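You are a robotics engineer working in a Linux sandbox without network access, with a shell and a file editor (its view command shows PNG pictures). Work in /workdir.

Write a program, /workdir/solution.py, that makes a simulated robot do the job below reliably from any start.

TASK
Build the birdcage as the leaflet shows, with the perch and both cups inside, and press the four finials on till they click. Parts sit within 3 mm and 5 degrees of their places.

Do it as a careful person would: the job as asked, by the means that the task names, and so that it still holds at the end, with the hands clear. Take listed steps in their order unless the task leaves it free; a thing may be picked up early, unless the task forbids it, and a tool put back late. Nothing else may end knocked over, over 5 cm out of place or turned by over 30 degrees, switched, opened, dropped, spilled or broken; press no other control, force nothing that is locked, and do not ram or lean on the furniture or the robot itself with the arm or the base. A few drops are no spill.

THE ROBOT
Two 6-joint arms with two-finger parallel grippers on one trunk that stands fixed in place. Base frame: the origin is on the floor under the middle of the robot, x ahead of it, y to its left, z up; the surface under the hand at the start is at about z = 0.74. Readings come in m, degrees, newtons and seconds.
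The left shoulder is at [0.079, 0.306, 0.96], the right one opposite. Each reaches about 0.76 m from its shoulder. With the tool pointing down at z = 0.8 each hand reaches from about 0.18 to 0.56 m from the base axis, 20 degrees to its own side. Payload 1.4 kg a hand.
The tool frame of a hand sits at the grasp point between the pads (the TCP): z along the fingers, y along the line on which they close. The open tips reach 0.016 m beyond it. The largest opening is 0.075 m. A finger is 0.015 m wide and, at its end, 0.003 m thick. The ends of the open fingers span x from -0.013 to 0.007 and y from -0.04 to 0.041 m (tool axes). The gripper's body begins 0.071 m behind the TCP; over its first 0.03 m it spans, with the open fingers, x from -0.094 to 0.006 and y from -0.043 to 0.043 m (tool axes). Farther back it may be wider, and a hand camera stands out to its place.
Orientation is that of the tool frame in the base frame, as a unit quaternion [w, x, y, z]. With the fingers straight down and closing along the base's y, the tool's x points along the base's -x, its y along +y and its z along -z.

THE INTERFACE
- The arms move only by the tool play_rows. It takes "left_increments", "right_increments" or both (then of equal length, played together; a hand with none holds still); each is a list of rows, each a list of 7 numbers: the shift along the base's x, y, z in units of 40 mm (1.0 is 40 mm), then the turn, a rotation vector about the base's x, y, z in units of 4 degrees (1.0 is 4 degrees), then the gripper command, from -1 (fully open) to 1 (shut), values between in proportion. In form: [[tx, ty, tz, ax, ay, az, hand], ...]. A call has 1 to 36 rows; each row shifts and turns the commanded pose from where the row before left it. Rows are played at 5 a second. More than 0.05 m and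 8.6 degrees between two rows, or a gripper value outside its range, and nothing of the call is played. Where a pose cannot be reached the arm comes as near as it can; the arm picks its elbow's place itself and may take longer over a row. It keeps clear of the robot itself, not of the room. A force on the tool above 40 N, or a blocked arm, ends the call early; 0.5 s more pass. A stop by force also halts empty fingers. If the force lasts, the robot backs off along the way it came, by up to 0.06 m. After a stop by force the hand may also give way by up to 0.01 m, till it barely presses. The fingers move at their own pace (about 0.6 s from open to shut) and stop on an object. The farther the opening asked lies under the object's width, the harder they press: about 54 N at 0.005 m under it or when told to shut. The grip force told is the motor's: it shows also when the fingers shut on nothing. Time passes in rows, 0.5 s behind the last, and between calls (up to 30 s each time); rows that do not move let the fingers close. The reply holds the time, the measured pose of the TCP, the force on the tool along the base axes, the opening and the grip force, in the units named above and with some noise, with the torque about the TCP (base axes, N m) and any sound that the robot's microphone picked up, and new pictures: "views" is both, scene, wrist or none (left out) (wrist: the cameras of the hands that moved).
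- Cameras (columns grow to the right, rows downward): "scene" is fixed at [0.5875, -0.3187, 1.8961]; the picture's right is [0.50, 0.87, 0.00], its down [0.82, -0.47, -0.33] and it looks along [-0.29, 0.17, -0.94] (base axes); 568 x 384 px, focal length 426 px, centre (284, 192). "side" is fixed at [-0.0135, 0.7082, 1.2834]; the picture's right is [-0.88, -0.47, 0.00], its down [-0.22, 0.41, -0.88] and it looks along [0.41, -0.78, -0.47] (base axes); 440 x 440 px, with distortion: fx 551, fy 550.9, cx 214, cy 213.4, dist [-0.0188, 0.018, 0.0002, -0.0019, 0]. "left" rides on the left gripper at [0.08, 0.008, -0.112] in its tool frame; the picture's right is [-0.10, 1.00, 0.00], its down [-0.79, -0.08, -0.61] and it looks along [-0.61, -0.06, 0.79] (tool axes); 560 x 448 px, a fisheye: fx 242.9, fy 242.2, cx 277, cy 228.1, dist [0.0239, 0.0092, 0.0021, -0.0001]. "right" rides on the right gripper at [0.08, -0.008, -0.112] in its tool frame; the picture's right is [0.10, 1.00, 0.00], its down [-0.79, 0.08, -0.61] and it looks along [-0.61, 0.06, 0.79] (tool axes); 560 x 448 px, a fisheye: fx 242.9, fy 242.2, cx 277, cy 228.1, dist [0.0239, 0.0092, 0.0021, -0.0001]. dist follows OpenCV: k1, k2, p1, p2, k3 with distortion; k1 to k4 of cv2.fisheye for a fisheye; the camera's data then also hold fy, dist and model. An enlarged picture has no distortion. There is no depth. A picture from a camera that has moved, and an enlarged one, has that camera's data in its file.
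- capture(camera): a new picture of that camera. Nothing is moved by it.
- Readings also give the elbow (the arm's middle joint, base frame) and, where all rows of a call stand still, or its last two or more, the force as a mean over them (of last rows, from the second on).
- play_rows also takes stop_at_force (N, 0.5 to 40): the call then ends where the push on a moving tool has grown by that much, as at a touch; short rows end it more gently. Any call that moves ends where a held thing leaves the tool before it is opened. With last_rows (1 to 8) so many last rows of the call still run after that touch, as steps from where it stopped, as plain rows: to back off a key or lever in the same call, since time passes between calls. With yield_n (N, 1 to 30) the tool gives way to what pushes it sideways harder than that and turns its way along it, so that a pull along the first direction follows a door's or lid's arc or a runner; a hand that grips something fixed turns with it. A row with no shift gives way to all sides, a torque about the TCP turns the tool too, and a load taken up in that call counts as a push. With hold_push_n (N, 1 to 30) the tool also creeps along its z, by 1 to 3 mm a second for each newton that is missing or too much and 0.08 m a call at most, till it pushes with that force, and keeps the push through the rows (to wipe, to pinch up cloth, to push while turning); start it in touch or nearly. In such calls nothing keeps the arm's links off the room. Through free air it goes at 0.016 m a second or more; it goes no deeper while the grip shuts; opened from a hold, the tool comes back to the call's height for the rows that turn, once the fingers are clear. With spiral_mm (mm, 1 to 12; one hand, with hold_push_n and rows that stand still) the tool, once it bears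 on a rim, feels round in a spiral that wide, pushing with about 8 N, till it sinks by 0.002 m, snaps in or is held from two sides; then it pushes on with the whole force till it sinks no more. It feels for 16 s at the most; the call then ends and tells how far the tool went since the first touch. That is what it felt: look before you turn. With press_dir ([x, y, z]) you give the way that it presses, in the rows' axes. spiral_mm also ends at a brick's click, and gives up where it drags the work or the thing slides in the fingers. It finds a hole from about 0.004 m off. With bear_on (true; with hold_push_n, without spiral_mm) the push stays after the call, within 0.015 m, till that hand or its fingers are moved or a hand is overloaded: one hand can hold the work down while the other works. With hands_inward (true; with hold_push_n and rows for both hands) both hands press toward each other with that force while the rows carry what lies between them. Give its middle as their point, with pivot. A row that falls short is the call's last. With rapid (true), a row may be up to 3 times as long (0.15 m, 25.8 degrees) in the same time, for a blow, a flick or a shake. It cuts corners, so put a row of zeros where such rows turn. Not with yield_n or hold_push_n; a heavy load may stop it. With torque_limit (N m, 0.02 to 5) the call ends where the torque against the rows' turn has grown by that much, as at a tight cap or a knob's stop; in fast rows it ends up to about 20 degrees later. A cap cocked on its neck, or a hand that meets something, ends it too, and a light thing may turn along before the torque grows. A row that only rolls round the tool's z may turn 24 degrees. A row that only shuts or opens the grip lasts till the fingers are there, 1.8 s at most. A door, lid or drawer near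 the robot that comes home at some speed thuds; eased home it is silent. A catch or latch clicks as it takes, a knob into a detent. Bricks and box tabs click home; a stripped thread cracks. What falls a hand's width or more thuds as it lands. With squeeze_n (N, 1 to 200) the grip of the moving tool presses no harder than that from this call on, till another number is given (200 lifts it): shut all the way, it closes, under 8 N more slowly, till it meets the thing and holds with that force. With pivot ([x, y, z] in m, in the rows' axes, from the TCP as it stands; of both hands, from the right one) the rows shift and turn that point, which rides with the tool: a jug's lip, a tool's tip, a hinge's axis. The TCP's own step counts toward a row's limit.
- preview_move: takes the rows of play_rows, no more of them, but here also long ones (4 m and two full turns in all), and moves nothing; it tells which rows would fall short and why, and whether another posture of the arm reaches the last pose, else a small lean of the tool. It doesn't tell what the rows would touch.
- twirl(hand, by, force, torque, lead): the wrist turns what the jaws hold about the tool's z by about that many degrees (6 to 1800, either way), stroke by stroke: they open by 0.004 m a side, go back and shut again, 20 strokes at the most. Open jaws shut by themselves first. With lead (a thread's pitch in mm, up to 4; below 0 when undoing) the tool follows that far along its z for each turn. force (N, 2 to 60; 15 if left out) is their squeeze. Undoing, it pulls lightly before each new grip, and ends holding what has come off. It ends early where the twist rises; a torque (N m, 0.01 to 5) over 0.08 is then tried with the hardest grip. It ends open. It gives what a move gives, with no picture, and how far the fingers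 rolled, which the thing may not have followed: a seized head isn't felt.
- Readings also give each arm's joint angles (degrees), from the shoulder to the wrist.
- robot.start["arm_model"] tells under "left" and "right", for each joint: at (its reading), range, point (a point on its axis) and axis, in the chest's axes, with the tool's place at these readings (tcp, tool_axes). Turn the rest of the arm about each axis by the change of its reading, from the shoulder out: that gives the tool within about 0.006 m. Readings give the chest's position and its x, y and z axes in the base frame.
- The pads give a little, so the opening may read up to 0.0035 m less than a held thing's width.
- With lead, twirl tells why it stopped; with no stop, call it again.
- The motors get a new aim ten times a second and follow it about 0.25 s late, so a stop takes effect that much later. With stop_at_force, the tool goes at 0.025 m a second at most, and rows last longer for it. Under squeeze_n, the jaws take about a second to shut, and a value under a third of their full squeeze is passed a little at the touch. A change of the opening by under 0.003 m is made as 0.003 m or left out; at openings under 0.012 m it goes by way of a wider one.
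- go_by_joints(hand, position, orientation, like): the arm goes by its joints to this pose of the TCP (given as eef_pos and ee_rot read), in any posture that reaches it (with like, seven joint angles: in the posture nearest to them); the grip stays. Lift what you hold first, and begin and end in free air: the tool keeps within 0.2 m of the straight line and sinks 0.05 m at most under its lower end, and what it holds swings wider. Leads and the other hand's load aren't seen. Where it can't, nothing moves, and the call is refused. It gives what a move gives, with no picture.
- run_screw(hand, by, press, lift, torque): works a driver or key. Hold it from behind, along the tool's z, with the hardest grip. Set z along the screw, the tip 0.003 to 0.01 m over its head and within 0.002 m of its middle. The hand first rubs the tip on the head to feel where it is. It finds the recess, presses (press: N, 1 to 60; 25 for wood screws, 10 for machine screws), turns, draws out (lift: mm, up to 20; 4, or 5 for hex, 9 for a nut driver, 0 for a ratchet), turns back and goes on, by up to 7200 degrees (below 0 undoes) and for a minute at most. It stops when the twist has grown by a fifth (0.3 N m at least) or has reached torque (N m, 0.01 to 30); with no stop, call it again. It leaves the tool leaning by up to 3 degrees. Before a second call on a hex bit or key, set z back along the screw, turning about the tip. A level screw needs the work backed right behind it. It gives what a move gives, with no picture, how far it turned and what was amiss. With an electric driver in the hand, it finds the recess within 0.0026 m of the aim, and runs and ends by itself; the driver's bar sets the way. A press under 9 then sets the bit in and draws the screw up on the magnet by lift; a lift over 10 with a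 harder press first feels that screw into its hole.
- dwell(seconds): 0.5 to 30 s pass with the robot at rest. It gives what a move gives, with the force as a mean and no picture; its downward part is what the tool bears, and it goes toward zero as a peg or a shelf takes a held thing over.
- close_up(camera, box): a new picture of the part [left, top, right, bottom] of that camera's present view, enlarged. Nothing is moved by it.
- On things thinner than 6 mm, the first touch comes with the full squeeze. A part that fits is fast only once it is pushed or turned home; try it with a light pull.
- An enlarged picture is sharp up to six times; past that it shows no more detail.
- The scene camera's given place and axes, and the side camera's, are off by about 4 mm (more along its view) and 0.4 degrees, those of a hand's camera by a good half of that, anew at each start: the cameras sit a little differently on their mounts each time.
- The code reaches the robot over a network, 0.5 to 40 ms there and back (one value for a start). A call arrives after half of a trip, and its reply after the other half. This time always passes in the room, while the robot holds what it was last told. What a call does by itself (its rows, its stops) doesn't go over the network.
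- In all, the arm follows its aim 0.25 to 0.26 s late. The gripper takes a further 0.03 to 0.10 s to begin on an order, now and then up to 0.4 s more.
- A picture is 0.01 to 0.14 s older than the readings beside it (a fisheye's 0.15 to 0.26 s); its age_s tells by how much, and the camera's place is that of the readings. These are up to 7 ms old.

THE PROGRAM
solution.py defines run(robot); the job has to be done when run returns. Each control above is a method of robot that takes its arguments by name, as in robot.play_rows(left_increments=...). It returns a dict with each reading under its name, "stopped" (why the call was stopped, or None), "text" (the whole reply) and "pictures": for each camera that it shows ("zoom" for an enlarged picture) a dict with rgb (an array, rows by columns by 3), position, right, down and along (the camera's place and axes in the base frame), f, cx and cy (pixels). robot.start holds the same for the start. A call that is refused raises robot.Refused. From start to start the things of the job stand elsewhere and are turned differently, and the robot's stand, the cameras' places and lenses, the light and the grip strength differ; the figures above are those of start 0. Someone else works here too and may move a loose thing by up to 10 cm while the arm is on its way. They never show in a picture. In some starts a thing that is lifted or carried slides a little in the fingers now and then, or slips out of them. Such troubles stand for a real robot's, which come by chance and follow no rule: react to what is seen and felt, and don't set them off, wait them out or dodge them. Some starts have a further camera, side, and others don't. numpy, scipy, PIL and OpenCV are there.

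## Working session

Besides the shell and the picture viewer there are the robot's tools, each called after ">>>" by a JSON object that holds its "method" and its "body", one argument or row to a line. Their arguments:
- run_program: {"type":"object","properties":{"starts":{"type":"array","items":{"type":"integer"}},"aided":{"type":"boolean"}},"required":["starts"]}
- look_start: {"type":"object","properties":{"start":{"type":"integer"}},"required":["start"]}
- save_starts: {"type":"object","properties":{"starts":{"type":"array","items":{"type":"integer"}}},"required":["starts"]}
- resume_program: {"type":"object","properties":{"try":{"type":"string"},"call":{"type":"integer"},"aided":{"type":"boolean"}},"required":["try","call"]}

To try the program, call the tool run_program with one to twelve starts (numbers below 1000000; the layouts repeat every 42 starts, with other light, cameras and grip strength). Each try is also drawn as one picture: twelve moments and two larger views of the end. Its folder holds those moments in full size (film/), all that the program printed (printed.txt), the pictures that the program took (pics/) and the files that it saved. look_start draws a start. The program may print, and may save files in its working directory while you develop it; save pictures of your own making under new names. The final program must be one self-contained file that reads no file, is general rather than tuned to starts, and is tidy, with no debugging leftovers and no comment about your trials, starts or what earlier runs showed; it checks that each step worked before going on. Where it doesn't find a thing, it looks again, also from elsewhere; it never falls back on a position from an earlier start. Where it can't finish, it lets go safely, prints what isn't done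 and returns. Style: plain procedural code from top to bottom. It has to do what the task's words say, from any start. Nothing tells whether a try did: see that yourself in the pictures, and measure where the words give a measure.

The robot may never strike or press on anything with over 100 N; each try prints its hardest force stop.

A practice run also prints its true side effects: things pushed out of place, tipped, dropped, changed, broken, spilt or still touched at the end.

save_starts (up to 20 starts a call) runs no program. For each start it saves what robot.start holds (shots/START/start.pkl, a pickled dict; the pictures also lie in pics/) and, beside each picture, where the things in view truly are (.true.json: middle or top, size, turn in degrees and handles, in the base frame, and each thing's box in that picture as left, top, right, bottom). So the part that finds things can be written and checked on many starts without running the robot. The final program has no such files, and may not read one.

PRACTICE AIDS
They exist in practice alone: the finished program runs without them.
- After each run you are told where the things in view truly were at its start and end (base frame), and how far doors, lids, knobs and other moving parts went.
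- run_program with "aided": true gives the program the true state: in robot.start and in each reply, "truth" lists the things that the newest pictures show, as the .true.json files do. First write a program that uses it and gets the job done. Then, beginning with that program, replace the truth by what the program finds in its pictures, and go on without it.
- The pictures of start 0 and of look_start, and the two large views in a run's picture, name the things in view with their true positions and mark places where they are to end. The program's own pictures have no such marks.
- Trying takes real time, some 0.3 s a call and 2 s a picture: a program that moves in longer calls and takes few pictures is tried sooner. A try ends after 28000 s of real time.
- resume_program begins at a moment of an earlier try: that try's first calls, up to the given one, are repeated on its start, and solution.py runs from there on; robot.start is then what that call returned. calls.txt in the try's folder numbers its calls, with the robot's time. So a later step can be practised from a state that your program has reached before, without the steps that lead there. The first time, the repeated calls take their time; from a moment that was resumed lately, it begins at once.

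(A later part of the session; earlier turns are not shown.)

View /workdir/runs/021_start36/film.png

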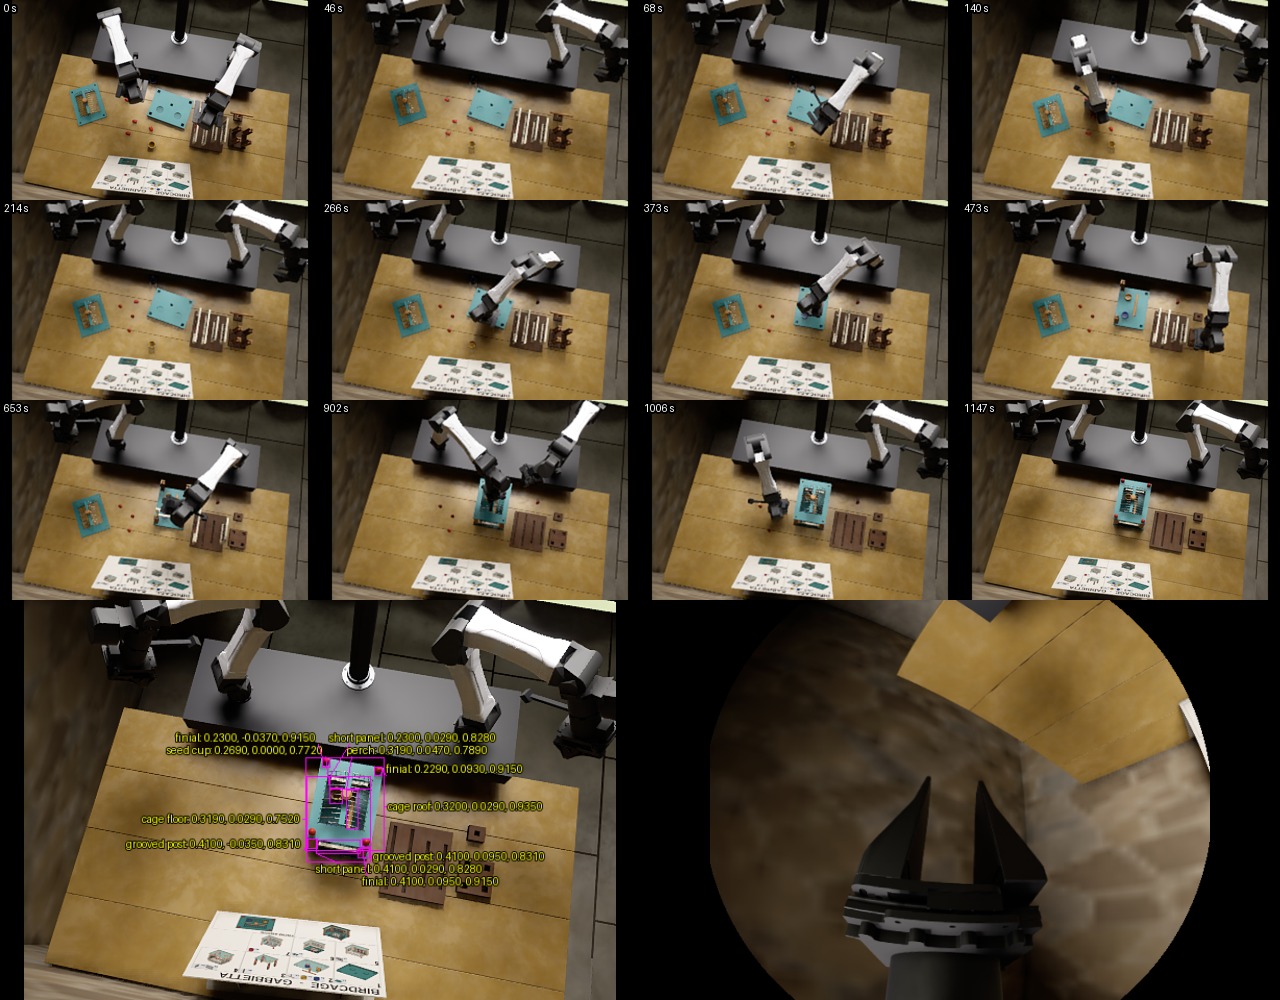

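```bash
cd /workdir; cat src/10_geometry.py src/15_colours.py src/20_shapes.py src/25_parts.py
```

```text
"""Build the birdcage of the leaflet with two arms, guided by models fitted to the pictures."""
import contextlib
import itertools

import cv2
import numpy as np
from scipy.spatial import ConvexHull
from scipy.spatial.transform import Rotation

MM = 0.001
DEG = np.pi / 180
TABLE = 0.74
X, Y, Z = np.eye(3)
RNG = np.random.default_rng(1)


# ---------------------------------------------------------------- geometry

def unit(v):
    return v / np.maximum(np.linalg.norm(v, axis=-1, keepdims=True), 1e-12)


def norm(v):
    return np.linalg.norm(v, axis=-1)


def turn(vector):
    """The pose that turns about the origin by a rotation vector."""
    T = np.eye(4)
    T[:3, :3] = cv2.Rodrigues(np.array(vector, float))[0]
    return T


def shift(*vector):
    T = np.eye(4)
    T[:3, 3] = np.ravel(vector)
    return T


def about(point, vector):
    return shift(point) @ turn(vector) @ shift(-np.asarray(point))


def place(x, y, z, yaw=0.0):
    return shift(x, y, z) @ turn(yaw * Z)


def inv(T):
    return np.linalg.inv(T)


def apply(T, points):
    return np.asarray(points) @ T[:3, :3].T + T[:3, 3]


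def rotation_of(T):
    return Rotation.from_matrix(T[:3, :3]).as_rotvec()


def yaw_of(T):
    return np.arctan2(T[1, 0] - T[0, 1], T[0, 0] + T[1, 1])


def angle(a, b):
    return np.arccos(np.clip(unit(a) @ unit(b), -1, 1))


def wrap(a, period=2 * np.pi):
    return (a + period / 2) % period - period / 2


def twist(vector):
    """The pose of a small motion (shift, turn about the base's origin)."""
    v, w = np.asarray(vector[:3]), np.asarray(vector[3:])
    return shift(v + np.cross(w, v) / 2 + np.cross(w, np.cross(w, v)) / 6) @ turn(w)


def freedom(T, shifts=(0, 0, 0), turns=(0, 0, 0)):
    """Twists along and about the axes of a frame, scaled by their spreads (mm, degrees)."""
    rows = [np.r_[T[:3, k] * s * MM, 0, 0, 0] for k, s in enumerate(shifts) if s]
    rows += [np.r_[np.cross(T[:3, 3], T[:3, k]), T[:3, k]] * s * DEG for k, s in enumerate(turns) if s]
    return np.array(rows).reshape(-1, 6)


# Hue, its half width and soft rim (degrees); least and most saturation; least and most brightness.
HUES = {'teal': (176, 28, 14, 0.2, 1.0, 0.06, 9), 'red': (0, 12, 8, 0.5, 1.0, 0.06, 9),
        'blue': (228, 20, 12, 0.25, 1.0, 0.02, 9), 'yellow': (39, 11, 8, 0.62, 1.0, 0.1, 9),
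        'wood': (27, 8, 6, 0.42, 1.0, 0.08, 9), 'cream': (45, 180, 1, 0.0, 0.42, 0.3, 9),
        'brown': (14, 14, 8, 0.3, 0.8, 0.03, 0.7), 'black': (0, 180, 1, 0.0, 1.0, 0.001, 0.22)}
COLOURS = list(HUES)
FAINT = 0.12         # an edge of this slope counts half
FULL_EDGE = 190      # the value of a clear edge in the 8-bit edge maps
PIXEL_NOISE = 1.0


# ---------------------------------------------------------------- shapes (in mm)

def shape():
    """Solids hide things, blocks are kept clear of; edges and turned outlines show in pictures."""
    return {'solids': [], 'blocks': [], 'edges': [], 'turned': []}


def solid(part, corners):
    corners = np.array(corners, float) * MM
    planes = np.unique(ConvexHull(corners).equations.round(6), axis=0)
    middle = (corners.min(0) + corners.max(0)) / 2
    part['solids'].append({'planes': planes, 'corners': corners, 'middle': middle,
                           'radius': norm(corners - middle).max()})


def edge(part, a, b, face1, face2, colour, step=3.0):
    """A straight outer edge between two faces, given by their normals."""
    a, b = np.array(a, float), np.array(b, float)
    count = max(3, int(norm(b - a) / step))
    for s in (np.arange(count) + 1) / (count + 1):
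        part['edges'].append(np.r_[(a + s * (b - a)) * MM, unit(b - a), face1, face2, COLOURS.index(colour)])


def box(part, low, high, colour=None, step=3.0, skip=()):
    """A box; with a colour it has edges too, except round the faces in skip (as '-z')."""
    solid(part, list(itertools.product(*zip(low, high))))
    for k in range(3 if colour else 0):
        i, j = (k + 1) % 3, (k + 2) % 3
        for si, sj in itertools.product((0, 1), repeat=2):
            if '-+'[si] + 'xyz'[i] in skip or '-+'[sj] + 'xyz'[j] in skip:
                continue
            a, b = np.array(low, float), np.array(high, float)
            a[i] = b[i] = (low, high)[si][i]
            a[j] = b[j] = (low, high)[sj][j]
            edge(part, a, b, np.eye(3)[i] * (2 * si - 1), np.eye(3)[j] * (2 * sj - 1), colour, step)


def outline(part, corners, z, face, colour, step=3.0):
    """The rim of a level face: its corners go round with the material on their left."""
    for a, b in zip(corners, corners[1:] + corners[:1]):
        edge(part, (*a, z), (*b, z), face, unit(np.array([b[1] - a[1], a[0] - b[0], 0.0])), colour, step)


def square_hole(part, x, y, z, width, colour):
    h = width / 2
    outline(part, [(x - h, y - h), (x - h, y + h), (x + h, y + h), (x + h, y - h)], z, Z, colour, 2.0)


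def circle(part, middle, radius, face, wall, colour, count=24, axis=Z):
    """A round edge; face and wall are normals as (outward, along the axis)."""
    u = np.roll(axis, 1)
    for a in np.arange(count) * 2 * np.pi / count:
        out = u * np.cos(a) + np.cross(axis, u) * np.sin(a)
        part['edges'].append(np.r_[(np.array(middle) + radius * out) * MM, np.cross(axis, out),
                                   face[0] * out + face[1] * axis, wall[0] * out + wall[1] * axis,
                                   COLOURS.index(colour)])


def turned(part, middle, profile, colour, axis=Z, step=1.5):
    """A convex body of revolution; profile lists (radius, height) from its foot up."""
    u, profile = np.roll(axis, 1), np.array(profile, float)
    ring = [u * np.cos(a) + np.cross(axis, u) * np.sin(a) for a in np.arange(12) * np.pi / 6]
    solid(part, [np.array(middle) + r * out + h * axis for r, h in profile for out in ring])
    for a, b in zip(profile, profile[1:]):
        count = max(1, int(norm(b - a) / step))
        normal = unit(np.array([b[1] - a[1], a[0] - b[0]]))
        for s in (np.arange(count) + 0.5) / count:
            r, h = a + s * (b - a)
            part['turned'].append(np.r_[(np.array(middle) + h * axis) * MM, axis, r * MM, normal,
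                                        COLOURS.index(colour)])


def finish(part, *blocks):
    part['blocks'] = np.array(blocks, float).reshape(-1, 2, 3) * MM
    part['edges'] = np.array(part['edges']).reshape(-1, 13)
    part['turned'] = np.array(part['turned']).reshape(-1, 10)
    return part


# ---------------------------------------------------------------- the kit (in mm)

CORNERS = [(-90, -65), (90, -65), (90, 65), (-90, 65)]    # of the floor, whose +y is the perch's side
PERCH_HOLE = (0, 18)
RECESSES = {'seed cup': (-50, -28), 'water cup': (50, -28)}
FLOOR_TOP, RECESS_DEPTH, POST_HEIGHT, PANEL_HEIGHT, ROOF_PLATE = 24, 8, 130, 128, 8


def floor_shape():
    part = shape()
    box(part, (-106, -81, 0), (106, 81, FLOOR_TOP), 'teal')
    for x, y in CORNERS:
        square_hole(part, x, y, FLOOR_TOP, 15, 'teal')
    square_hole(part, *PERCH_HOLE, FLOOR_TOP, 13, 'teal')
    for x, y in RECESSES.values():
        circle(part, (x, y, FLOOR_TOP), 18.5, (0, 1), (-1, 0), 'teal', 40)
    return finish(part, ((-106, -81, 0), (106, 81, FLOOR_TOP)))


def post_shape():
    """From its shoulder up; the grooves face +x and +y."""
    part, g, top = shape(), 4.5, POST_HEIGHT
    rim = [(-10, -10), (10, -10), (10, -g), (5, -g), (5, g), (10, g), (10, 10), (g, 10), (g, 5), (-g, 5),
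           (-g, 10), (-10, 10)]
    outline(part, rim, top, Z, 'wood', 1.5)
    outline(part, rim, 0, -Z, 'wood', 1.5)
    for i in (0, 1, 2, 5, 6, 7, 10, 11):
        a, b, c = (np.array([*rim[(i + k) % 12], 0.0]) for k in (-1, 0, 1))
        edge(part, b, b + top * Z, unit(np.cross(b - a, Z)), unit(np.cross(c - b, Z)), 'wood', 4)
    for low, high in (((-10, -10), (5, 5)), ((-10, -10), (10, -g)), ((-10, -10), (-g, 10)), ((g, g), (10, 10))):
        box(part, (*low, 0), (*high, top))
    box(part, (-7, -7, -16), (7, 7, 0), 'wood', 1.5, ('+z',))
    turned(part, (0, 0, top), [(4, 0), (4, 17.5), (2.4, 20)], 'wood')
    circle(part, (0, 0, top + 20), 2.4, (0, 1), (0.8, 0.6), 'wood', 8)
    return finish(part, ((-10, -10, 0), (10, 10, top)), ((-7, -7, -16), (7, 7, 0)), ((-4, -4, top), (4, 4, top + 20)))


def panel_shape(width):
    part, h, top = shape(), width / 2, PANEL_HEIGHT
    box(part, (-h, -4, top - 14), (h, 4, top), 'cream', 4, ('-x', '+x'))
    box(part, (-h, -4, 0), (h, 4, 22), 'cream', 4, ('-x', '+x'))
    for k in (-1, 1):
        box(part, (min(k * h, k * (h - 10)), -4, 0), (max(k * h, k * (h - 10)), 4, top), 'cream', 4, ('-z', '+z'))
        edge(part, (k * h, -4, top), (k * h, 4, top), k * X, Z, 'cream', 2)
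        edge(part, (k * h, -4, 0), (k * h, 4, 0), k * X, -Z, 'cream', 2)
    return finish(part, ((-h, -4, 0), (h, 4, top)))


def perch_shape():
    """From its shoulder up; the bar runs along x."""
    part = shape()
    box(part, (-6, -6, -15), (6, 6, 0), 'wood', 1.5, ('+z',))
    box(part, (-8, -8, 0), (8, 8, 7), 'wood', 2)
    turned(part, (0, 0, 0), [(6, 7), (6, 59.5)], 'wood', Z, 3)
    turned(part, (0, 0, 59.5), [(6.5, -58), (6.5, 58)], 'wood', X, 4)
    for k in (-1, 1):
        circle(part, (58 * k, 0, 59.5), 6.5, (0, k), (1, 0), 'wood', 16, X)
    return finish(part, ((-7, -7, -15), (7, 7, 53)), ((-58, -6, 53), (58, 6, 66)))


def cup_shape(colour):
    part = shape()
    turned(part, (0, 0, 0), [(18, 1.5), (18, 31)], colour, step=3)
    circle(part, (0, 0, 1.5), 18, (0, -1), (1, 0), colour, 48)
    circle(part, (0, 0, 31), 18, (0.7, 0.7), (1, 0), colour, 48)
    circle(part, (0, 0, 32), 17, (-0.45, 0.89), (0.7, 0.7), colour, 40)
    circle(part, (0, 0, 31), 15, (-0.45, 0.89), (-1, 0), colour, 40)
    return finish(part, ((-16, -16, 0), (16, 16, 32)))


def roof_shape():
    part = shape()
    box(part, (-103, -78, 0), (103, 78, ROOF_PLATE), 'teal')
    for x, y in CORNERS:
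        circle(part, (x, y, ROOF_PLATE), 4.5, (0, 1), (-1, 0), 'teal', 16)
    turned(part, (0, 0, 0), [(13, 62), (13, 76), (8, 81)], 'wood')
    circle(part, (0, 0, 81), 8, (0, 1), (0.7, 0.7), 'wood', 16)
    solid(part, [(x, y, z) for x in (-68, 68) for y, z in ((-54, 8), (54, 8), (-7, 52), (7, 52))])
    return finish(part, ((-103, -78, 0), (103, 78, ROOF_PLATE)), ((-68, -50, 8), (68, 50, 26)),
                  ((-68, -30, 26), (68, 30, 44)), ((-68, -7, 44), (68, 7, 52)), ((-11, -11, 52), (11, 11, 81)))


def finial_shape():
    part = shape()
    turned(part, (0, 0, 0), [(9, 0), (9, 15), (6.3, 21.3), (1.9, 25)], 'red', step=0.8)
    circle(part, (0, 0, 0), 9, (0, -1), (1, 0), 'red', 40)
    circle(part, (0, 0, 15), 9, (0.92, 0.39), (1, 0), 'red', 40)
    circle(part, (0, 0, 21.3), 6.3, (0.64, 0.77), (0.92, 0.39), 'red', 24)
    circle(part, (0, 0, 25), 1.9, (0, 1), (0.7, 0.7), 'red', 6)
    return finish(part, ((-8, -8, 0), (8, 8, 23)))


def rack_shape():
    """The panels' rack with the posts' holder and the perch's stand, from under the first panel."""
    part = shape()
    blocks = [((-96, -15, 0), (96, 153, 18.5)), ((-36, 180, 0), (56, 268, 22)), ((-127, 192, 0), (-83, 236, 22))]
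    for low, high in blocks:
        box(part, low, high, 'brown', 5)
    return finish(part, *blocks)


def leaflet_shape():
    """The leaning card, from the middle of its foot."""
    part, face = shape(), unit(np.array([-271, 0, 140.0]))
    solid(part, [(x, y, z) for x, z in ((0, 0), (140, 271), (142, 0)) for y in (-212, 212)])
    edge(part, (0, -212, 0), (0, 212, 0), face, -Z, 'cream', 8)
    for k in (-1, 1):
        edge(part, (0, 212 * k, 0), (140, 212 * k, 271), face, k * Y, 'cream', 8)
    return finish(part, *[((z * 0.48 - 4, -218, z), (220, 218, z + 30)) for z in range(0, 290, 30)])


def finger_shape(half):
    """Both fingers in the tool's frame at this half opening."""
    part = shape()
    front = [(6.37, 2.6, 14.58), (6.37, 5.28, 0), (6.37, 7.43, -12), (6.37, 13.74, -27), (6.37, 23.3, -50)]
    back = [(-4.51, 0, 14.58), (-17.54, 0, 0), (-27.98, 0, -17), (-38.29, 0, -33), (-80, 0, -50)]
    for side in (1, -1):
        a, b = ([(x, side * (half + y), z) for x, y, z in line] for line in (front, back))
        solid(part, a + b + [(x, side * half, z) for x, _, z in a])
        for k in range(4):
            edge(part, a[k], a[k + 1], X, side * Y, 'black', 1.5)
        for k in range(3):
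            edge(part, b[k], b[k + 1], -side * Y, unit(Z - X), 'black', 1.5)
        edge(part, b[0], (6.37, side * half, 14.58), -side * Y, Z, 'black', 1.5)
        edge(part, a[0], (6.37, side * half, 14.58), X, Z, 'black', 1.5)
    return finish(part)


SHAPES = {'floor': floor_shape(), 'rack': rack_shape(), 'roof': roof_shape(), 'perch': perch_shape(),
          'post': post_shape(), 'finial': finial_shape(), 'seed cup': cup_shape('yellow'),
          'water cup': cup_shape('blue'), 'door panel': panel_shape(169), 'long panel': panel_shape(169),
          'short panel': panel_shape(119), 'leaflet': leaflet_shape()}
IN_RACK = {'door panel': place(0, 0, 0.006), 'long panel': place(0, 0.046, 0.006),
           'short panel 1': place(0, 0.092, 0.006), 'short panel 2': place(0, 0.138, 0.006),
           'post 1': place(-0.018, 0.198, 0.022, -90 * DEG), 'post 2': place(-0.018, 0.25, 0.022, -90 * DEG),
           'post 3': place(0.038, 0.198, 0.022, -90 * DEG), 'post 4': place(0.038, 0.25, 0.022, -90 * DEG),
           'perch': place(-0.105, 0.214, 0.022, 90 * DEG)}

CUPS = list(RECESSES)
POSTS = [f'post {k}' for k in (1, 2, 3, 4)]
PANELS = ['long panel', 'short panel 1', 'short panel 2', 'door panel']
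FINIALS = [f'finial {k}' for k in (1, 2, 3, 4)]
ROUND = range(0, 360, 15)


def seats(spots, z, yaws):
    return np.array([[place(x * MM, y * MM, z * MM, yaw * DEG) for yaw in yaws] for x, y in spots])


# Where each kind of part belongs on the floor, as the leaflet shows it: per seat, the ways it may be turned.
ROOF_LEVEL = FLOOR_TOP + POST_HEIGHT
SEATS = {**{name: seats([spot], FLOOR_TOP - RECESS_DEPTH, ROUND) for name, spot in RECESSES.items()},
         'perch': seats([PERCH_HOLE], FLOOR_TOP, (0, 180)),
         'post': np.vstack([seats([corner], FLOOR_TOP, [90 * k]) for k, corner in enumerate(CORNERS)]),
         'long panel': seats([(0, 65)], FLOOR_TOP, (0, 180)), 'door panel': seats([(0, -65)], FLOOR_TOP, (0, 180)),
         'short panel': seats([(-90, 0), (90, 0)], FLOOR_TOP, (90, 270)),
         'roof': seats([(0, 0)], ROOF_LEVEL, (0, 180)), 'finial': seats(CORNERS, ROOF_LEVEL + ROOF_PLATE, ROUND)}

# Per kind: the gripped point, the yaws to grip it from, where the pads meet it, its width there, the opening
# to come with, how high to lift it, how far it slides into its seat (mm and degrees), and the squeeze (N).
GRIPS = {'floor': ((0, -28, 20.5), (90, 270), (1, 0, 11), 63, 75, 30, 0, 200),
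         'cup': ((0, 0, 20), ROUND, (-2, 0, 6), 36, 56, 30, RECESS_DEPTH, 30),
         'perch': ((0, 0, 59), (0, 180), (-5, 0, -4), 13, 34, 35, 15, 200),
         'post': ((0, 0, 108), (0, 90, 180, 270), (-4, 0, 0), 20, 38, 35, 16, 200),
         'panel': ((0, 0, 121), (0, 180), (-7, 0, -6), 8, 28, 40, POST_HEIGHT, 200),
         'roof': ((0, 0, 69), ROUND, (-3, 0, 4), 26, 50, 30, 20, 200),
         'finial': ((0, 0, 9), ROUND, (1, 0, 11), 18, 32, 30, 12, 200)}


def kind_of(name):
    return name.rstrip(' 1234')


def shape_of(name):
    return SHAPES[kind_of(name)]


def grip_of(name):
    point, yaws, pad, width, opening, lift, depth, squeeze = GRIPS[kind_of(name).split()[-1]]
    return {'point': np.array(point) * MM, 'yaws': np.array(yaws) * DEG, 'pad': np.array(pad) * MM, 'width': width * MM,
            'opening': opening * MM, 'lift': lift * MM, 'depth': depth * MM, 'squeeze': squeeze}



def lying(name):
    """A round part on its side, with its top toward x."""
    grip = grip_of(name)
    return shift(grip['width'] / 2 * Z) @ turn(90 * DEG * Y) @ shift(-grip['point'])
```

```bash
cd /workdir; cat src/30_arms.py src/50_motion.py
```

```text
# ---------------------------------------------------------------- the arms

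SIDE = {'left': 1, 'right': -1}
LOWEST = np.array([-140, -88, 27, -88, -88, -118]) * DEG
HIGHEST = np.array([140, 118, 175, 88, 88, 118]) * DEG
LINKS = [(2, 1, (0.06, 0, 0.96)), (1, 1, (0.02, 0, 0)), (1, 1, (0, 0, 0.264)), (1, 1, (-0.06, 0, 0.245)),
         (0, -1, (0, 0, 0.074)), (2, 1, (0, 0, 0))]      # axis, its sense, place on the link before
WRIST_TO_TOOL = shift(0.044, 0, 0.1663)
STIFFNESS = np.array([400, 400, 400, 40, 25, 25])       # of the joints, N m per radian
WIDEST = 0.075
FINGERTIP = np.array([0.002, 0, 0.015])                 # in the tool's frame


def frames(hand, q):
    """The frames of the six joints and of the tool, for one posture or many."""
    q = np.asarray(q)
    T, result = shift(0, 0.3 * SIDE[hand], 0), []
    for k, (axis, sense, offset) in enumerate(LINKS):
        step = np.tile(shift(offset), q.shape[:-1] + (1, 1))
        i, j = (axis + 1) % 3, (axis + 2) % 3
        step[..., i, i] = step[..., j, j] = np.cos(q[..., k])
        step[..., j, i] = sense * np.sin(q[..., k])
        step[..., i, j] = -step[..., j, i]
        T = T @ step
        result.append(T)
    return result + [T @ WRIST_TO_TOOL]


def joints(hand, T):
    """The posture for a tool pose; out of reach, its elbow angle is negative."""
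    x, z = T[..., :3, 0], T[..., :3, 2]
    wrist = (T @ inv(WRIST_TO_TOOL))[..., :3, 3] - [0.06, 0.3 * SIDE[hand], 0.96]
    azimuth = np.arctan2(wrist[..., 1], wrist[..., 0])
    c, s = np.cos(azimuth), np.sin(azimuth)
    pitch = np.arctan2(z[..., 0] * c + z[..., 1] * s, z[..., 2]) % (2 * np.pi)
    yaw = np.arcsin(np.clip(z[..., 1] * c - z[..., 0] * s, -1, 1))
    ahead = np.stack([np.cos(pitch) * c, np.cos(pitch) * s, -np.sin(pitch)], -1)
    roll = np.arctan2((ahead * np.cross(x, z)).sum(-1), (ahead * x).sum(-1))
    out = np.hypot(wrist[..., 0], wrist[..., 1]) - 0.02 - 0.074 * np.sin(pitch)
    up = wrist[..., 2] - 0.074 * np.cos(pitch)
    upper, fore = 0.264, np.hypot(0.06, 0.245)
    cosine = (out ** 2 + up ** 2 - upper ** 2 - fore ** 2) / (2 * upper * fore)
    bent = np.arccos(np.clip(cosine, -1, 1))
    shoulder = np.arctan2(out, up) - np.arctan2(fore * np.sin(bent), upper + fore * np.cos(bent))
    elbow = np.where(cosine > 1, -cosine, bent + np.arctan2(0.06, 0.245))
    return np.stack([azimuth, shoulder, elbow, pitch - shoulder - elbow, yaw, roll], -1)


def leeway(q):
    """How far a posture is from the joints' limits."""
    return np.minimum(q - LOWEST, HIGHEST - q).min(-1)


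def pointing(yaw, tilt=0.0):
    """The tool pointing down, with its camera looking toward yaw and its fingers tilted that way."""
    return turn(yaw * Z) @ turn(-tilt * Y) @ np.diag([-1.0, 1, -1, 1])


def hand_balls(hand, opening):
    """Balls (x, y, z, radius) that fill the fingers but for their very tips, the body and the camera."""
    rows = [(6, 2, -10, 4, 3), (0, 2.7, -15, 4, 3), (-9, 3.5, -20, 3, 3), (-19, 5, -25, 1, 3),
            (-32, 8, -36, -2, 3), (-46, 11, -62, -5, 4), (-62, 13, -80, -7, 4)]
    balls = [(x, side * (opening / MM / 2 + r), z, r) for z, r, back, front, count in rows
             for x in np.linspace(back, front, count) for side in (1, -1)]
    balls += [(x, y, -85, 17) for x in (-78, -44, -10) for y in (-28, 0, 28)]
    balls += [(-44, 0, -110, 38), (-44, 0, -140, 42), (-44, 0, -170, 50)]
    balls += [(78, 8 * SIDE[hand], -118, 23), (50, 0, -128, 14), (20, 0, -128, 14)]
    return np.array(balls) * MM


def arm_balls(hand, q):
    """Balls along the upper arm, the forearm and the wrist with its motor, for many postures."""
    links = frames(hand, q)
    f = [T[..., :3, 3] for T in links]
    middles = [f[a] + s * (f[a + 1] - f[a]) for a in (1, 2) for s in (0.25, 0.5, 0.75, 1)] + [(f[3] + f[4]) / 2]
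    middles += [f[4] - out * links[3][..., :3, 0] for out in (0.05, 0.082)]
    radii = np.broadcast_to([[0.05]] * 9 + [[0.042]] * 2, np.shape(q)[:-1] + (11, 1))
    return np.concatenate([np.stack(middles, -2), radii], -1)


def part_balls(part):
    """Balls on a grid that fill a part's blocks."""
    balls = []
    for low, high in part['blocks']:
        r = min((high - low).min() / 2, 0.01)
        lines = [np.linspace(a + r, b - r, int(np.ceil((b - a - 2 * r) / 0.022 - 1e-6)) + 1) for a, b in zip(low, high)]
        balls += [(*middle, r) for middle in itertools.product(*lines)]
    return np.array(balls)


def carried(T, balls):
    """Balls moved by one pose or by many."""
    middles = balls[..., :3] @ np.swapaxes(T[..., :3, :3], -1, -2) + T[..., None, :3, 3]
    return np.concatenate([middles, np.broadcast_to(balls[..., 3:], middles.shape[:-1] + (1,))], -1)


def gap(balls, bodies):
    """The least distance from each set of balls to the bodies, up to 0.05 m."""
    flat = balls.reshape(-1, 4)
    result = np.full(len(flat), 0.05)
    for part, T in bodies:
        local = (flat[:, :3] - T[:3, 3]) @ T[:3, :3]
        for low, high in part['blocks']:
            out = np.maximum(low - local, local - high)
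            far = out.max(1)
            near = np.nonzero(far - flat[:, 3] < result)[0]
            distance = norm(np.maximum(out[near], 0)) + np.minimum(far[near], 0) - flat[near, 3]
            result[near] = np.minimum(result[near], distance)
    return result.reshape(balls.shape[:-1]).min(-1)


def bulk(*blocks):
    part = shape()
    for low, high in blocks:
        box(part, low, high)
    return finish(part, *blocks)


TABLE_TOP = (bulk(((-500, -2000, 0), (2000, 2000, TABLE / MM))), np.eye(4))
TRUNK = (bulk(((-150, -440, 807), (169, 440, 877)), ((-60, -45, 880), (50, 45, 1400))), np.eye(4))
SHOULDERS = (bulk(*[((-10, y - 65, 880), (130, y + 65, 1010)) for y in (-300, 300)]), np.eye(4))
PLATFORM = (bulk(((-150, -430, 810), (168, 430, 875))), np.eye(4))
ARM_BULK = {1: bulk(((-45, -50, -40), (45, 50, 300))), 2: bulk(((-100, -50, -40), (40, 50, 285))),
            3: bulk(((-108, -35, 40), (40, 35, 108))),
            6: bulk(((-94, -50, -215), (6, 50, -50)), ((0, -25, -140), (95, 25, -100)),
                    ((-40, -25, -50), (6, 25, 14)))}      # by the index of the frame that carries it


# ---------------------------------------------------------------- moving the arms

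ARMS = {}       # per hand: commanded and read pose, grip, load, and the errors of its readings
THINGS = {}     # name -> pose, of all that stands on the table or in the cage
PLACED = {}     # name -> pose on the cage's floor, of the parts that are built in
FALLEN = set()  # names of the things that have got out of hand, and may lie any way up
SPOILT = []     # tool poses of the grasps that have led to a mishap

# The errors: joint offsets, a twist of the base, a twist of the tool, and one that holds only nearby.
ERROR_SPREAD = np.r_[np.array([1.5, 2.5, 2.5, 3.5, 2.5, 2.5]) * DEG, [7 * MM] * 3, [0.4 * DEG] * 3,
                     [3 * MM] * 3, [0.7 * DEG] * 3, [1.2 * MM] * 3, [0.3 * DEG] * 3]
PARKED = np.array([60, -30, 110, 70, 0, 0]) * DEG


class Trouble(Exception):
    """A step went wrong and has to be looked at anew."""


def reading(reply, hand):
    T = shift(reply[hand + '_eef_pos'])
    T[:3, :3] = Rotation.from_quat(np.roll(reply[hand + '_ee_rot'], -1)).as_matrix()
    return T


def take_readings(reply):
    for hand, arm in ARMS.items():
        arm.update(read=reading(reply, hand), opening=reply[hand + '_opening'],
                   force=np.array(reply[hand + '_force']))


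def true_tool(hand, q=None, error=None):
    """Where the tool really is at these joint readings, by default the present ones."""
    e = ARMS[hand]['error'] if error is None else error
    q = joints(hand, ARMS[hand]['read']) if q is None else q
    return twist(e[6:12]) @ frames(hand, q + e[:6])[-1] @ twist(e[12:18] + e[18:])


def posture(hand, T):
    """The joint readings that really bring the tool to these poses."""
    e = ARMS[hand]['error']
    return joints(hand, inv(twist(e[6:12])) @ T @ inv(twist(e[12:18] + e[18:]))) - e[:6]


def play(robot, hand, postures, **options):
    """Command the postures, one a row; gives the reason if the robot stopped early."""
    arm, rows = ARMS[hand], []
    for T in frames(hand, np.array(postures))[-1]:
        rows.append([*(T[:3, 3] - arm['aim'][:3, 3]) / 0.04, *rotation_of(T @ inv(arm['aim'])) / (4 * DEG), arm['grip']])
        arm['aim'] = T
    for k in range(0, len(rows), 36):
        reply = robot.play_rows(**{hand + '_increments': np.array(rows[k:k + 36]).tolist()}, **options)
        take_readings(reply)
        arm['heard'] += reply['text']
        stopped = reply['stopped'] or ('out of reach' if 'out of reach' in reply['text'] else None)
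        if stopped:
            arm['aim'] = arm['read']
        if arm['load'] and arm['opening'] < grip_of(arm['load'][0])['width'] / 2:
            name, arm['load'] = arm['load'][0], None
            FALLEN.add(name)
            raise Trouble(f'the {name} slipped out of the fingers')
        if stopped:
            return stopped
    return None


def aimed(hand):
    return joints(hand, ARMS[hand]['aim'])


def between(a, b, count):
    """Poses from just after a up to b on the straight line."""
    way = rotation_of(b @ inv(a))
    return np.array([shift(s * (b[:3, 3] - a[:3, 3])) @ about(a[:3, 3], s * way) @ a
                     for s in (np.arange(count) + 1) / count])


def paced(hand, path, step):
    """Rows along a chain of postures, gentle at both ends."""
    dense = np.vstack([np.linspace(a, b, 30, endpoint=False) for a, b in zip(path, path[1:])] + [path[-1]])
    T = frames(hand, dense)[-1]
    turns = Rotation.from_matrix(T[1:, :3, :3] @ np.swapaxes(T[:-1, :3, :3], 1, 2)).magnitude()
    turns = np.maximum(turns, np.abs(np.diff(dense, axis=0)).max(1))
    cost = np.r_[0, np.cumsum(np.maximum(norm(np.diff(T[:, :3, 3], axis=0)) / step, turns / (7 * DEG)))]
    speeds = [min(1, 0.35 * (k + 1), 0.35 * (count - k)) for count in [int(cost[-1]) + 3] for k in range(count)]
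    marks = np.cumsum(speeds) / sum(speeds) * cost[-1]
    return np.stack([np.interp(marks, cost, column) for column in dense.T], 1)


def go(robot, hand, path, step=0.035):
    """Move through free air along a chain of postures."""
    stopped = play(robot, hand, paced(hand, [aimed(hand), *path], step))
    if stopped:
        raise Trouble(f'the {hand} arm was stopped: {stopped}')
    arm = ARMS[hand]        # the robot's own aim creeps away from the sum of the rows, so follow it
    arm['aim'] = between(arm['aim'], arm['read'], 4)[0]


def line(robot, hand, T, step=0.015):
    go(robot, hand, posture(hand, between(true_tool(hand, aimed(hand)), T, 6)), step)


def set_grip(robot, hand, opening, **options):
    ARMS[hand]['grip'] = float(np.clip(1 - 2 * opening / WIDEST, -1, 1))
    return play(robot, hand, [aimed(hand)], **options)


def bodies_of(names):
    return [(shape_of(name), THINGS[name]) for name in names]


def arm_bodies(hand, q=None):
    e = ARMS[hand]['error']
    links = frames(hand, (joints(hand, ARMS[hand]['read']) if q is None else q) + e[:6])
    return [(part, twist(e[6:12]) @ links[k]) for k, part in ARM_BULK.items()]


def load_pose(hand):
    return true_tool(hand) @ ARMS[hand]['load'][1]


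def load_bodies(hand):
    return [(shape_of(ARMS[hand]['load'][0]), load_pose(hand))] if ARMS[hand]['load'] else []


def other(hand):
    return 'left' if hand == 'right' else 'right'


def obstacles(*but):
    return [TABLE_TOP, TRUNK] + bodies_of(name for name in THINGS if name not in but)


def surroundings(hand):
    return obstacles() + arm_bodies(other(hand)) + load_bodies(other(hand))


def room_for(hand, q, opening, bodies, load=None):
    """The least gap that the arm and its load, as (name, pose in the tool), leave in each posture.

    The robot guards its trunk by its readings, so postures that read as near to it count as tight."""
    e, balls = ARMS[hand]['error'], hand_balls(hand, opening)
    as_read = gap(carried(frames(hand, q)[-1], balls), [TRUNK])
    if load:
        balls = np.vstack([balls, carried(load[1], part_balls(shape_of(load[0])))])
    return np.min([np.maximum(as_read, as_read / 4 + 4 * MM),
                   gap(carried(true_tool(hand, q), balls), bodies + [SHOULDERS]),
                   gap(carried(twist(e[6:12]), arm_balls(hand, q + e[:6])), bodies)], 0)


def free_path(hand, goal):
    """Postures that lead to the goal clear of everything: straight, or by a way point or two."""
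    arm, start = ARMS[hand], aimed(hand)
    bodies = surroundings(hand)
    ends = np.array([start, goal])
    end_room, end_place = room_for(hand, ends, arm['opening'], bodies, arm['load']), true_tool(hand, ends)[:, :3, 3]

    def clear(a, b):
        q = np.linspace(a, b, int(np.abs(b - a).max() / (2 * DEG)) + 2)
        away = norm(true_tool(hand, q)[:, None, :3, 3] - end_place)
        need = np.minimum((np.minimum(end_room, end_room * 0.7) - MM + 0.15 * away).min(1), 0.02)
        return all((room_for(hand, q[k], arm['opening'], bodies, arm['load']) > need[k]).all()
                   for k in (slice(2, None, 5), slice(None)) if len(q[k]))

    if clear(start, goal):
        return [goal]
    reached = [[start], [goal]]
    for attempt in range(400):
        side = attempt % 2
        wide = min(attempt / 60, 1.5)
        T = shift(RNG.normal(size=3) * 0.05 * wide + Z * (0.03 + 0.012 * (attempt % 17))) @ true_tool(hand, ends[side])
        way = posture(hand, T) + RNG.normal(size=6) * 0.1 * wide
        if leeway(way) < 0:
            way = ends[side] + (PARKED * [0, 1, 1, 1, 1, 1] - ends[side]) * [0, 1, 1, 1, 1, 0] * RNG.uniform(0.1, 1)
        if clear(ends[side], way):
            reached[side].append(way)
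            for across in reached[1 - side][:1] + reached[1 - side][1:][-3:]:
                if clear(way, across):
                    return [across, way, goal] if side else [way, across, goal]
    raise Trouble(f'the {hand} arm finds no free way')


def travel(robot, hand, goal):
    if np.abs(goal - aimed(hand)).max() > 1.5 * DEG:
        go(robot, hand, free_path(hand, goal), 0.03 if ARMS[hand]['load'] else 0.04)


def park(robot, hand):
    travel(robot, hand, PARKED * [SIDE[hand], 1, 1, 1, 1, 1])
```

```bash
cd /workdir; cat src/40_vision.py
```

```text
# ---------------------------------------------------------------- pictures

def camera(picture):
    """A picture with its camera's pose as a matrix."""
    T = np.eye(4)
    u, _, v = np.linalg.svd(np.array([picture['right'], picture['down'], picture['along']]).T)
    T[:3, :3], T[:3, 3] = u @ v, picture['position']
    return dict(picture, T=T, fy=picture.get('fy', picture['f']), model=picture.get('model'), maps={})


def bend(cam, theta):
    return theta * (1 + sum(k * theta ** (2 * i + 2) for i, k in enumerate(cam['dist'])))


def project(cam, points):
    p = (np.asarray(points) - cam['T'][:3, 3]) @ cam['T'][:3, :3]
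    if cam['model'] == 'fisheye':
        r = np.hypot(p[..., 0], p[..., 1]) + 1e-12
        xy = p[..., :2] * (bend(cam, np.arctan2(r, p[..., 2])) / r)[..., None]
    else:
        xy = p[..., :2] / np.maximum(p[..., 2:], 1e-4)
        if cam['model'] == 'radial':
            k1, k2, p1, p2, k3 = cam['dist']
            x, y = np.clip(xy[..., 0], -2, 2), np.clip(xy[..., 1], -2, 2)
            r2 = x * x + y * y
            scale = 1 + r2 * (k1 + r2 * (k2 + r2 * k3))
            xy = np.stack([x * scale + 2 * p1 * x * y + p2 * (r2 + 2 * x * x),
                           y * scale + p1 * (r2 + 2 * y * y) + 2 * p2 * x * y], -1)
    return xy * [cam['f'], cam['fy']] + [cam['cx'] - 0.5, cam['cy'] - 0.5]


def ray(cam, pixels):
    xy = (np.asarray(pixels, float) - [cam['cx'] - 0.5, cam['cy'] - 0.5]) / [cam['f'], cam['fy']]
    r = norm(xy)[..., None] + 1e-12
    theta = np.arctan(r)
    if cam['model'] == 'fisheye':
        theta = r
        for _ in range(6):
            theta = theta * r / bend(cam, theta)
    return np.concatenate([xy / r * np.sin(theta), np.cos(theta)], -1) @ cam['T'][:3, :3].T


def on_level(cam, pixels, z):
    d = ray(cam, pixels)
    return cam['T'][:3, 3] + d * (z - cam['T'][2, 3]) / np.minimum(d[..., 2:], -1e-6)


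def in_frame(cam, pixels, border=3):
    rows, columns = cam['rgb'].shape[:2]
    inside = (pixels > border).all(-1) & (pixels < [columns - 1 - border, rows - 1 - border]).all(-1)
    if cam['model'] == 'fisheye':
        inside &= norm(pixels - [cam['cx'], cam['cy']]) < 272 - border
    return inside


def colour_map(cam, colour):
    """How well each pixel fits a material's colour, from 0 to 1."""
    if colour not in cam['maps']:
        if 'hsv' not in cam['maps']:
            smooth = cv2.GaussianBlur(cam['rgb'].astype(np.float32), (0, 0), 0.8)
            cam['maps']['hsv'] = cv2.cvtColor(smooth / 255, cv2.COLOR_RGB2HSV)
        hue, saturation, value = cv2.split(cam['maps']['hsv'])
        middle, width, soft, least, most, darkest, brightest = HUES[colour]
        fit = np.clip((width - np.abs(wrap(hue - middle, 360))) / soft + 1, 0, 1)
        fit *= np.clip(np.minimum(saturation - least, most - saturation) / 0.1 + 1, 0, 1)
        fit *= np.clip(np.minimum(value / darkest, brightest / (value + 1e-3)) * 2 - 1, 0, 1)
        cam['maps'][colour] = fit.astype(np.float32)
    return cam['maps'][colour]


def toned(cam):
    """The picture on a scale that gives edges in the shade their due."""
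    if 'toned' not in cam['maps']:
        cam['maps']['toned'] = cv2.GaussianBlur(np.sqrt(cam['rgb'].astype(np.float32) + 6), (0, 0), 0.7)
    return cam['maps']['toned']


def sample(image, pixels):
    flat = pixels.reshape(len(pixels), -1, 2).astype(np.float32)
    values = cv2.remap(image, flat[..., 0], flat[..., 1], cv2.INTER_LINEAR, borderMode=cv2.BORDER_REPLICATE)
    return values.reshape(pixels.shape[:-1] + image.shape[2:])


# ---------------------------------------------------------------- fitting shapes to pictures

def hidden(eye, points, bodies, grow=-0.25 * MM):
    """Which points the bodies, as (shape, pose), hide from the eye."""
    result = np.zeros(len(points), bool)
    for part, T in bodies:
        back = inv(T)
        start = apply(back, eye)
        way = apply(back, points) - start
        length2 = (way * way).sum(1)
        for s in part['solids']:
            to = s['middle'] - start
            along = np.clip(way @ to / length2, 0, 1)
            near = np.nonzero((norm(along[:, None] * way - to) < s['radius'] + abs(grow)) & ~result)[0]
            if len(near):
                height = s['planes'][:, :3] @ start + s['planes'][:, 3] - grow - part.get('blur', 0)
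                rate = way[near] @ s['planes'][:, :3].T
                t = -height / np.where(np.abs(rate) < 1e-12, 1e-12, rate)
                enter = np.where(rate < 0, t, 0).max(1)
                leave = np.where(rate >= 0, t, 1).min(1)
                result[near] = (enter < leave) & (enter < 1) & (enter > 0)
    return result


def outline_points(eye, part, T):
    """Points of a body's edges that face the eye: place, tangent, way into the material, colour, is-outline."""
    e = apply(inv(T), eye)
    p, tangent, n1, n2, colour = np.split(part['edges'], [3, 6, 9, 12], 1)
    view = unit(e - p)
    f1, f2 = (view * n1).sum(1), (view * n2).sum(1)
    front, other = np.where((f1 > f2)[:, None], n1, n2), np.where((f1 > f2)[:, None], n2, n1)
    inward = -unit(other - front * (other * front).sum(1, keepdims=True))
    blunt = (n1 * n2).sum(1) > 0.8      # such an edge shows only as an outline
    rows = [np.c_[p, tangent, inward, colour, f1 * f2 < 0][np.where(blunt, f1 * f2 < 0, np.maximum(f1, f2) > 0.08)]]
    middle, axis, r, nr, nz, colour = np.split(part['turned'], [3, 6, 7, 8, 9], 1)
    height = ((e - middle) * axis).sum(1, keepdims=True)
    across = e - middle - height * axis
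    cosine = (r - nz * height / np.maximum(nr, 1e-6)) / (norm(across)[:, None] + 1e-9)
    sine = np.sqrt(np.maximum(1 - cosine ** 2, 0))
    for sign in (1, -1):
        out = unit(across) * cosine + np.cross(axis, unit(across)) * sine * sign
        p, normal = middle + r * out, nr * out + nz * axis
        rows.append(np.c_[p, unit(np.cross(normal, e - p)), -normal, colour, np.ones(len(p))][sine[:, 0] > 0.1])
    rows = np.vstack(rows)
    rows[:, :3] = apply(T, rows[:, :3])
    rows[:, 3:6], rows[:, 6:9] = rows[:, 3:6] @ T[:3, :3].T, rows[:, 6:9] @ T[:3, :3].T
    return rows


def expected_edges(cam, bodies, others, twists):
    """Where a picture should show the bodies' edges, and how the twists would move them."""
    eye = cam['T'][:3, 3]
    rows = np.vstack([outline_points(eye, part, T) for part, T in bodies])
    rows = rows[in_frame(cam, project(cam, rows[:, :3]))]
    rows = rows[~hidden(eye, rows[:, :3], bodies + others)]
    p = rows[:, :3]
    pixels = project(cam, p)
    slope = np.stack([project(cam, p + 1e-5 * a) - pixels for a in (X, Y, Z)], -1) / 1e-5
    along = np.einsum('nij,nj->ni', slope, rows[:, 3:6])
    across = unit(along)[:, ::-1] * [1, -1]
    across *= np.sign(np.einsum('nij,nj,ni->n', slope, rows[:, 6:9], across) + 1e-12)[:, None]
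    motion = twists[None, :, :3] + np.cross(twists[None, :, 3:], p[:, None])
    keep = norm(along) > 0.2 * np.linalg.norm(slope, axis=(1, 2))
    return {'pixels': pixels[keep], 'across': across[keep], 'colour': rows[keep, 9].astype(int),
            'outer': rows[keep, 10] > 0, 'moves': np.einsum('nij,nmj->nim', slope, motion)[keep], 'points': p[keep]}


def edge_maps(cam, colour, level):
    """For 16 directions, how strong an edge with this colour on its inner side lies near each spot."""
    key = (colour, level)
    if key not in cam['maps']:
        if level == 0:
            gx, gy = (cv2.Sobel(toned(cam), cv2.CV_32F, *d, scale=0.125) for d in ((1, 0), (0, 1)))
            xx, xy, yy = (gx * gx).sum(-1), (gx * gy).sum(-1), (gy * gy).sum(-1)
            total, fit, maps = xx + yy + 1e-9, colour_map(cam, COLOURS[colour]), []
            broad = np.sqrt(sum((cv2.GaussianBlur(g, (0, 0), 2.5) ** 2).sum(-1) for g in (gx, gy)))
            sharp = np.maximum(np.sqrt(total) - broad, 0) * 1.5
            strength = sharp ** 2 / (sharp ** 2 + FAINT ** 2)
            for c, s in zip(np.cos(np.arange(16) * np.pi / 8), np.sin(np.arange(16) * np.pi / 8)):
                share = (c * c * xx + 2 * c * s * xy + s * s * yy) / total
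                inner = np.roll(fit, (-round(2 * s), -round(2 * c)), (0, 1))
                outer = np.roll(fit, (round(2 * s), round(2 * c)), (0, 1))
                share *= share
                maps.append(cv2.convertScaleAbs(strength * share * share * (0.1 + inner * (0.9 - 0.3 * outer)),
                                                alpha=FULL_EDGE))
        else:
            finer = edge_maps(cam, colour, level - 1)
            maps = [cv2.dilate(m, np.ones((2, 2)), anchor=(0, 0))[::2, ::2].copy() for m in finer['sharp']]
        soft = [cv2.scaleAdd(m, 0.3, cv2.GaussianBlur(cv2.dilate(m, np.ones((3, 3))), (0, 0), 0.8)) for m in maps]
        cam['maps'][key] = {'sharp': maps, 'soft': np.array(soft)}
    return cam['maps'][key]


def match(cam, e, pick, guesses, level):
    """For each guess of the twists' amounts, how many of the picked edges then lie on the picture's."""
    score = np.zeros(len(guesses))
    for colour in np.unique(e['colour'][pick]):
        k = pick[e['colour'][pick] == colour]
        maps = edge_maps(cam, colour, level)['soft']
        bins = np.round(np.arctan2(e['across'][k, 1], e['across'][k, 0]) / (np.pi / 8)).astype(int) % 16
        u, v = (np.clip((e['pixels'][k, i] + 0.5 + guesses @ e['moves'][k, i].T) / 2 ** level,
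                        0, maps.shape[2 - i] - 1).astype(int) for i in (0, 1))
        score += maps[bins, v, u].sum(1) / FULL_EDGE
    return score


def search(views, count=600):
    """The amounts of the twists that lay the expected edges best on the pictures' edges."""
    picks = [RNG.permutation(len(e['pixels']))[:260] for _, e in views]
    moves = np.vstack([np.einsum('ni,nim->nm', e['across'][k], e['moves'][k]) for (_, e), k in zip(views, picks)])
    metric = moves.T @ moves / len(moves)
    size = len(metric)
    top = int(np.clip(np.log2(np.sqrt(np.trace(metric)) / 1.5 + 1e-9), 0, 4))
    guesses = np.vstack([np.zeros(size), RNG.normal(size=(3 * count, size)) * 1.2])
    for level in [top] + list(range(top, -1, -1)) + [0]:
        score = -0.004 * (guesses ** 2).sum(1)
        score += sum(match(cam, e, pick, guesses, level) for (cam, e), pick in zip(views, picks)) / len(moves)
        best = guesses[np.argsort(-score)[:count // 15]]
        spread = np.linalg.cholesky(inv(metric * size / (1.3 * 2 ** level) ** 2 + 3 * np.eye(size)))
        steps = RNG.normal(size=(count, size)) @ spread.T * RNG.uniform(0.3, 1.2, (count, 1))
        guesses = np.vstack([best, best[(RNG.random(count) ** 2 * len(best)).astype(int)] + steps])
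    return best[0]


def measure(cam, e, reach):
    """How far across each expected edge the picture's edge lies (pixels), and how clear it is."""
    steps = np.arange(-reach - 4, reach + 4.1, 0.5)
    along = e['across'][:, ::-1] * [1, -1]
    line = e['pixels'][:, None] + steps[:, None] * e['across'][:, None]
    profile = sum(sample(toned(cam), line + k * along[:, None]) for k in (-2, -1, 0, 1, 2)) / 5
    slope = norm(profile[:, 2:] - profile[:, :-2])
    inner = np.zeros(line.shape[:2])
    for colour in np.unique(e['colour']):
        k = e['colour'] == colour
        inner[k] = sample(colour_map(cam, COLOURS[colour]), line[k] + 2 * e['across'][k, None])
    a, b, c = slope[:, 5:-7], slope[:, 6:-6], slope[:, 7:-5]
    sharp = np.maximum(b - np.minimum(slope[:, :-12], slope[:, 12:]), 0) * 1.2
    offset = steps[7:-7] + 0.25 * (a - c) / np.minimum(a - 2 * b + c, -1e-9)
    clear = ((b >= a) & (b > c)) * sharp ** 2 / (sharp ** 2 + FAINT ** 2) * (0.25 + 0.75 * inner[:, 7:-7])
    pick = (clear * b ** 0.3 * np.exp(-(steps[7:-7] / reach) ** 2)).argmax(1)
    rows = np.arange(len(pick))
    return np.clip(offset[rows, pick], -reach - 1, reach + 1), clear[rows, pick]


def fit(cams, bodies, twists, others=(), wide=True):
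    """Move the bodies together, along the twists, onto their edges in the pictures.

    Gives the motion, the share of the edges that were found, their number and what is still unsure."""
    amounts, size = np.zeros(len(twists)), len(twists)
    result = {'move': np.eye(4), 'share': 0.0, 'count': 0, 'unsure': twists, 'twist': np.zeros(6)}
    for reach in [0] * (2 if wide else 0) + [3, 2, 1.5, 1.5]:
        move = twist(amounts @ twists)
        moved = [(part, move @ T) for part, T in bodies]
        views = [(cam, expected_edges(cam, moved, list(others) + cam.get('screens', []), twists)) for cam in cams]
        views = [(cam, e) for cam, e in views if len(e['pixels']) > 3]
        if sum(len(e['pixels']) for _, e in views) < 12:
            return result
        if reach == 0:
            scale = 0.35 if amounts.any() else 1.0
            amounts = amounts + scale * search([(cam, dict(e, moves=e['moves'] * scale)) for cam, e in views])
            continue
        offset, clear = np.hstack([measure(cam, e, reach) for cam, e in views])
        moves = np.vstack([np.einsum('ni,nim->nm', e['across'], e['moves']) for _, e in views])
        step = np.zeros(size)
        for width in (reach, reach / 2, reach / 3, reach / 3):
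            weight = clear / (1 + ((offset - moves @ step) / width) ** 2) ** 2 / PIXEL_NOISE ** 2
            information = (moves.T * weight) @ moves + np.eye(size)
            step = np.linalg.solve(information, moves.T @ (weight * offset) - amounts)
        amounts = amounts + step
    found = clear * (np.abs(offset - moves @ step) < 0.9)
    return {'move': twist(amounts @ twists), 'share': found.mean(), 'count': len(found), 'twist': amounts @ twists,
            'unsure': np.linalg.cholesky(inv(information)).T @ twists}
```

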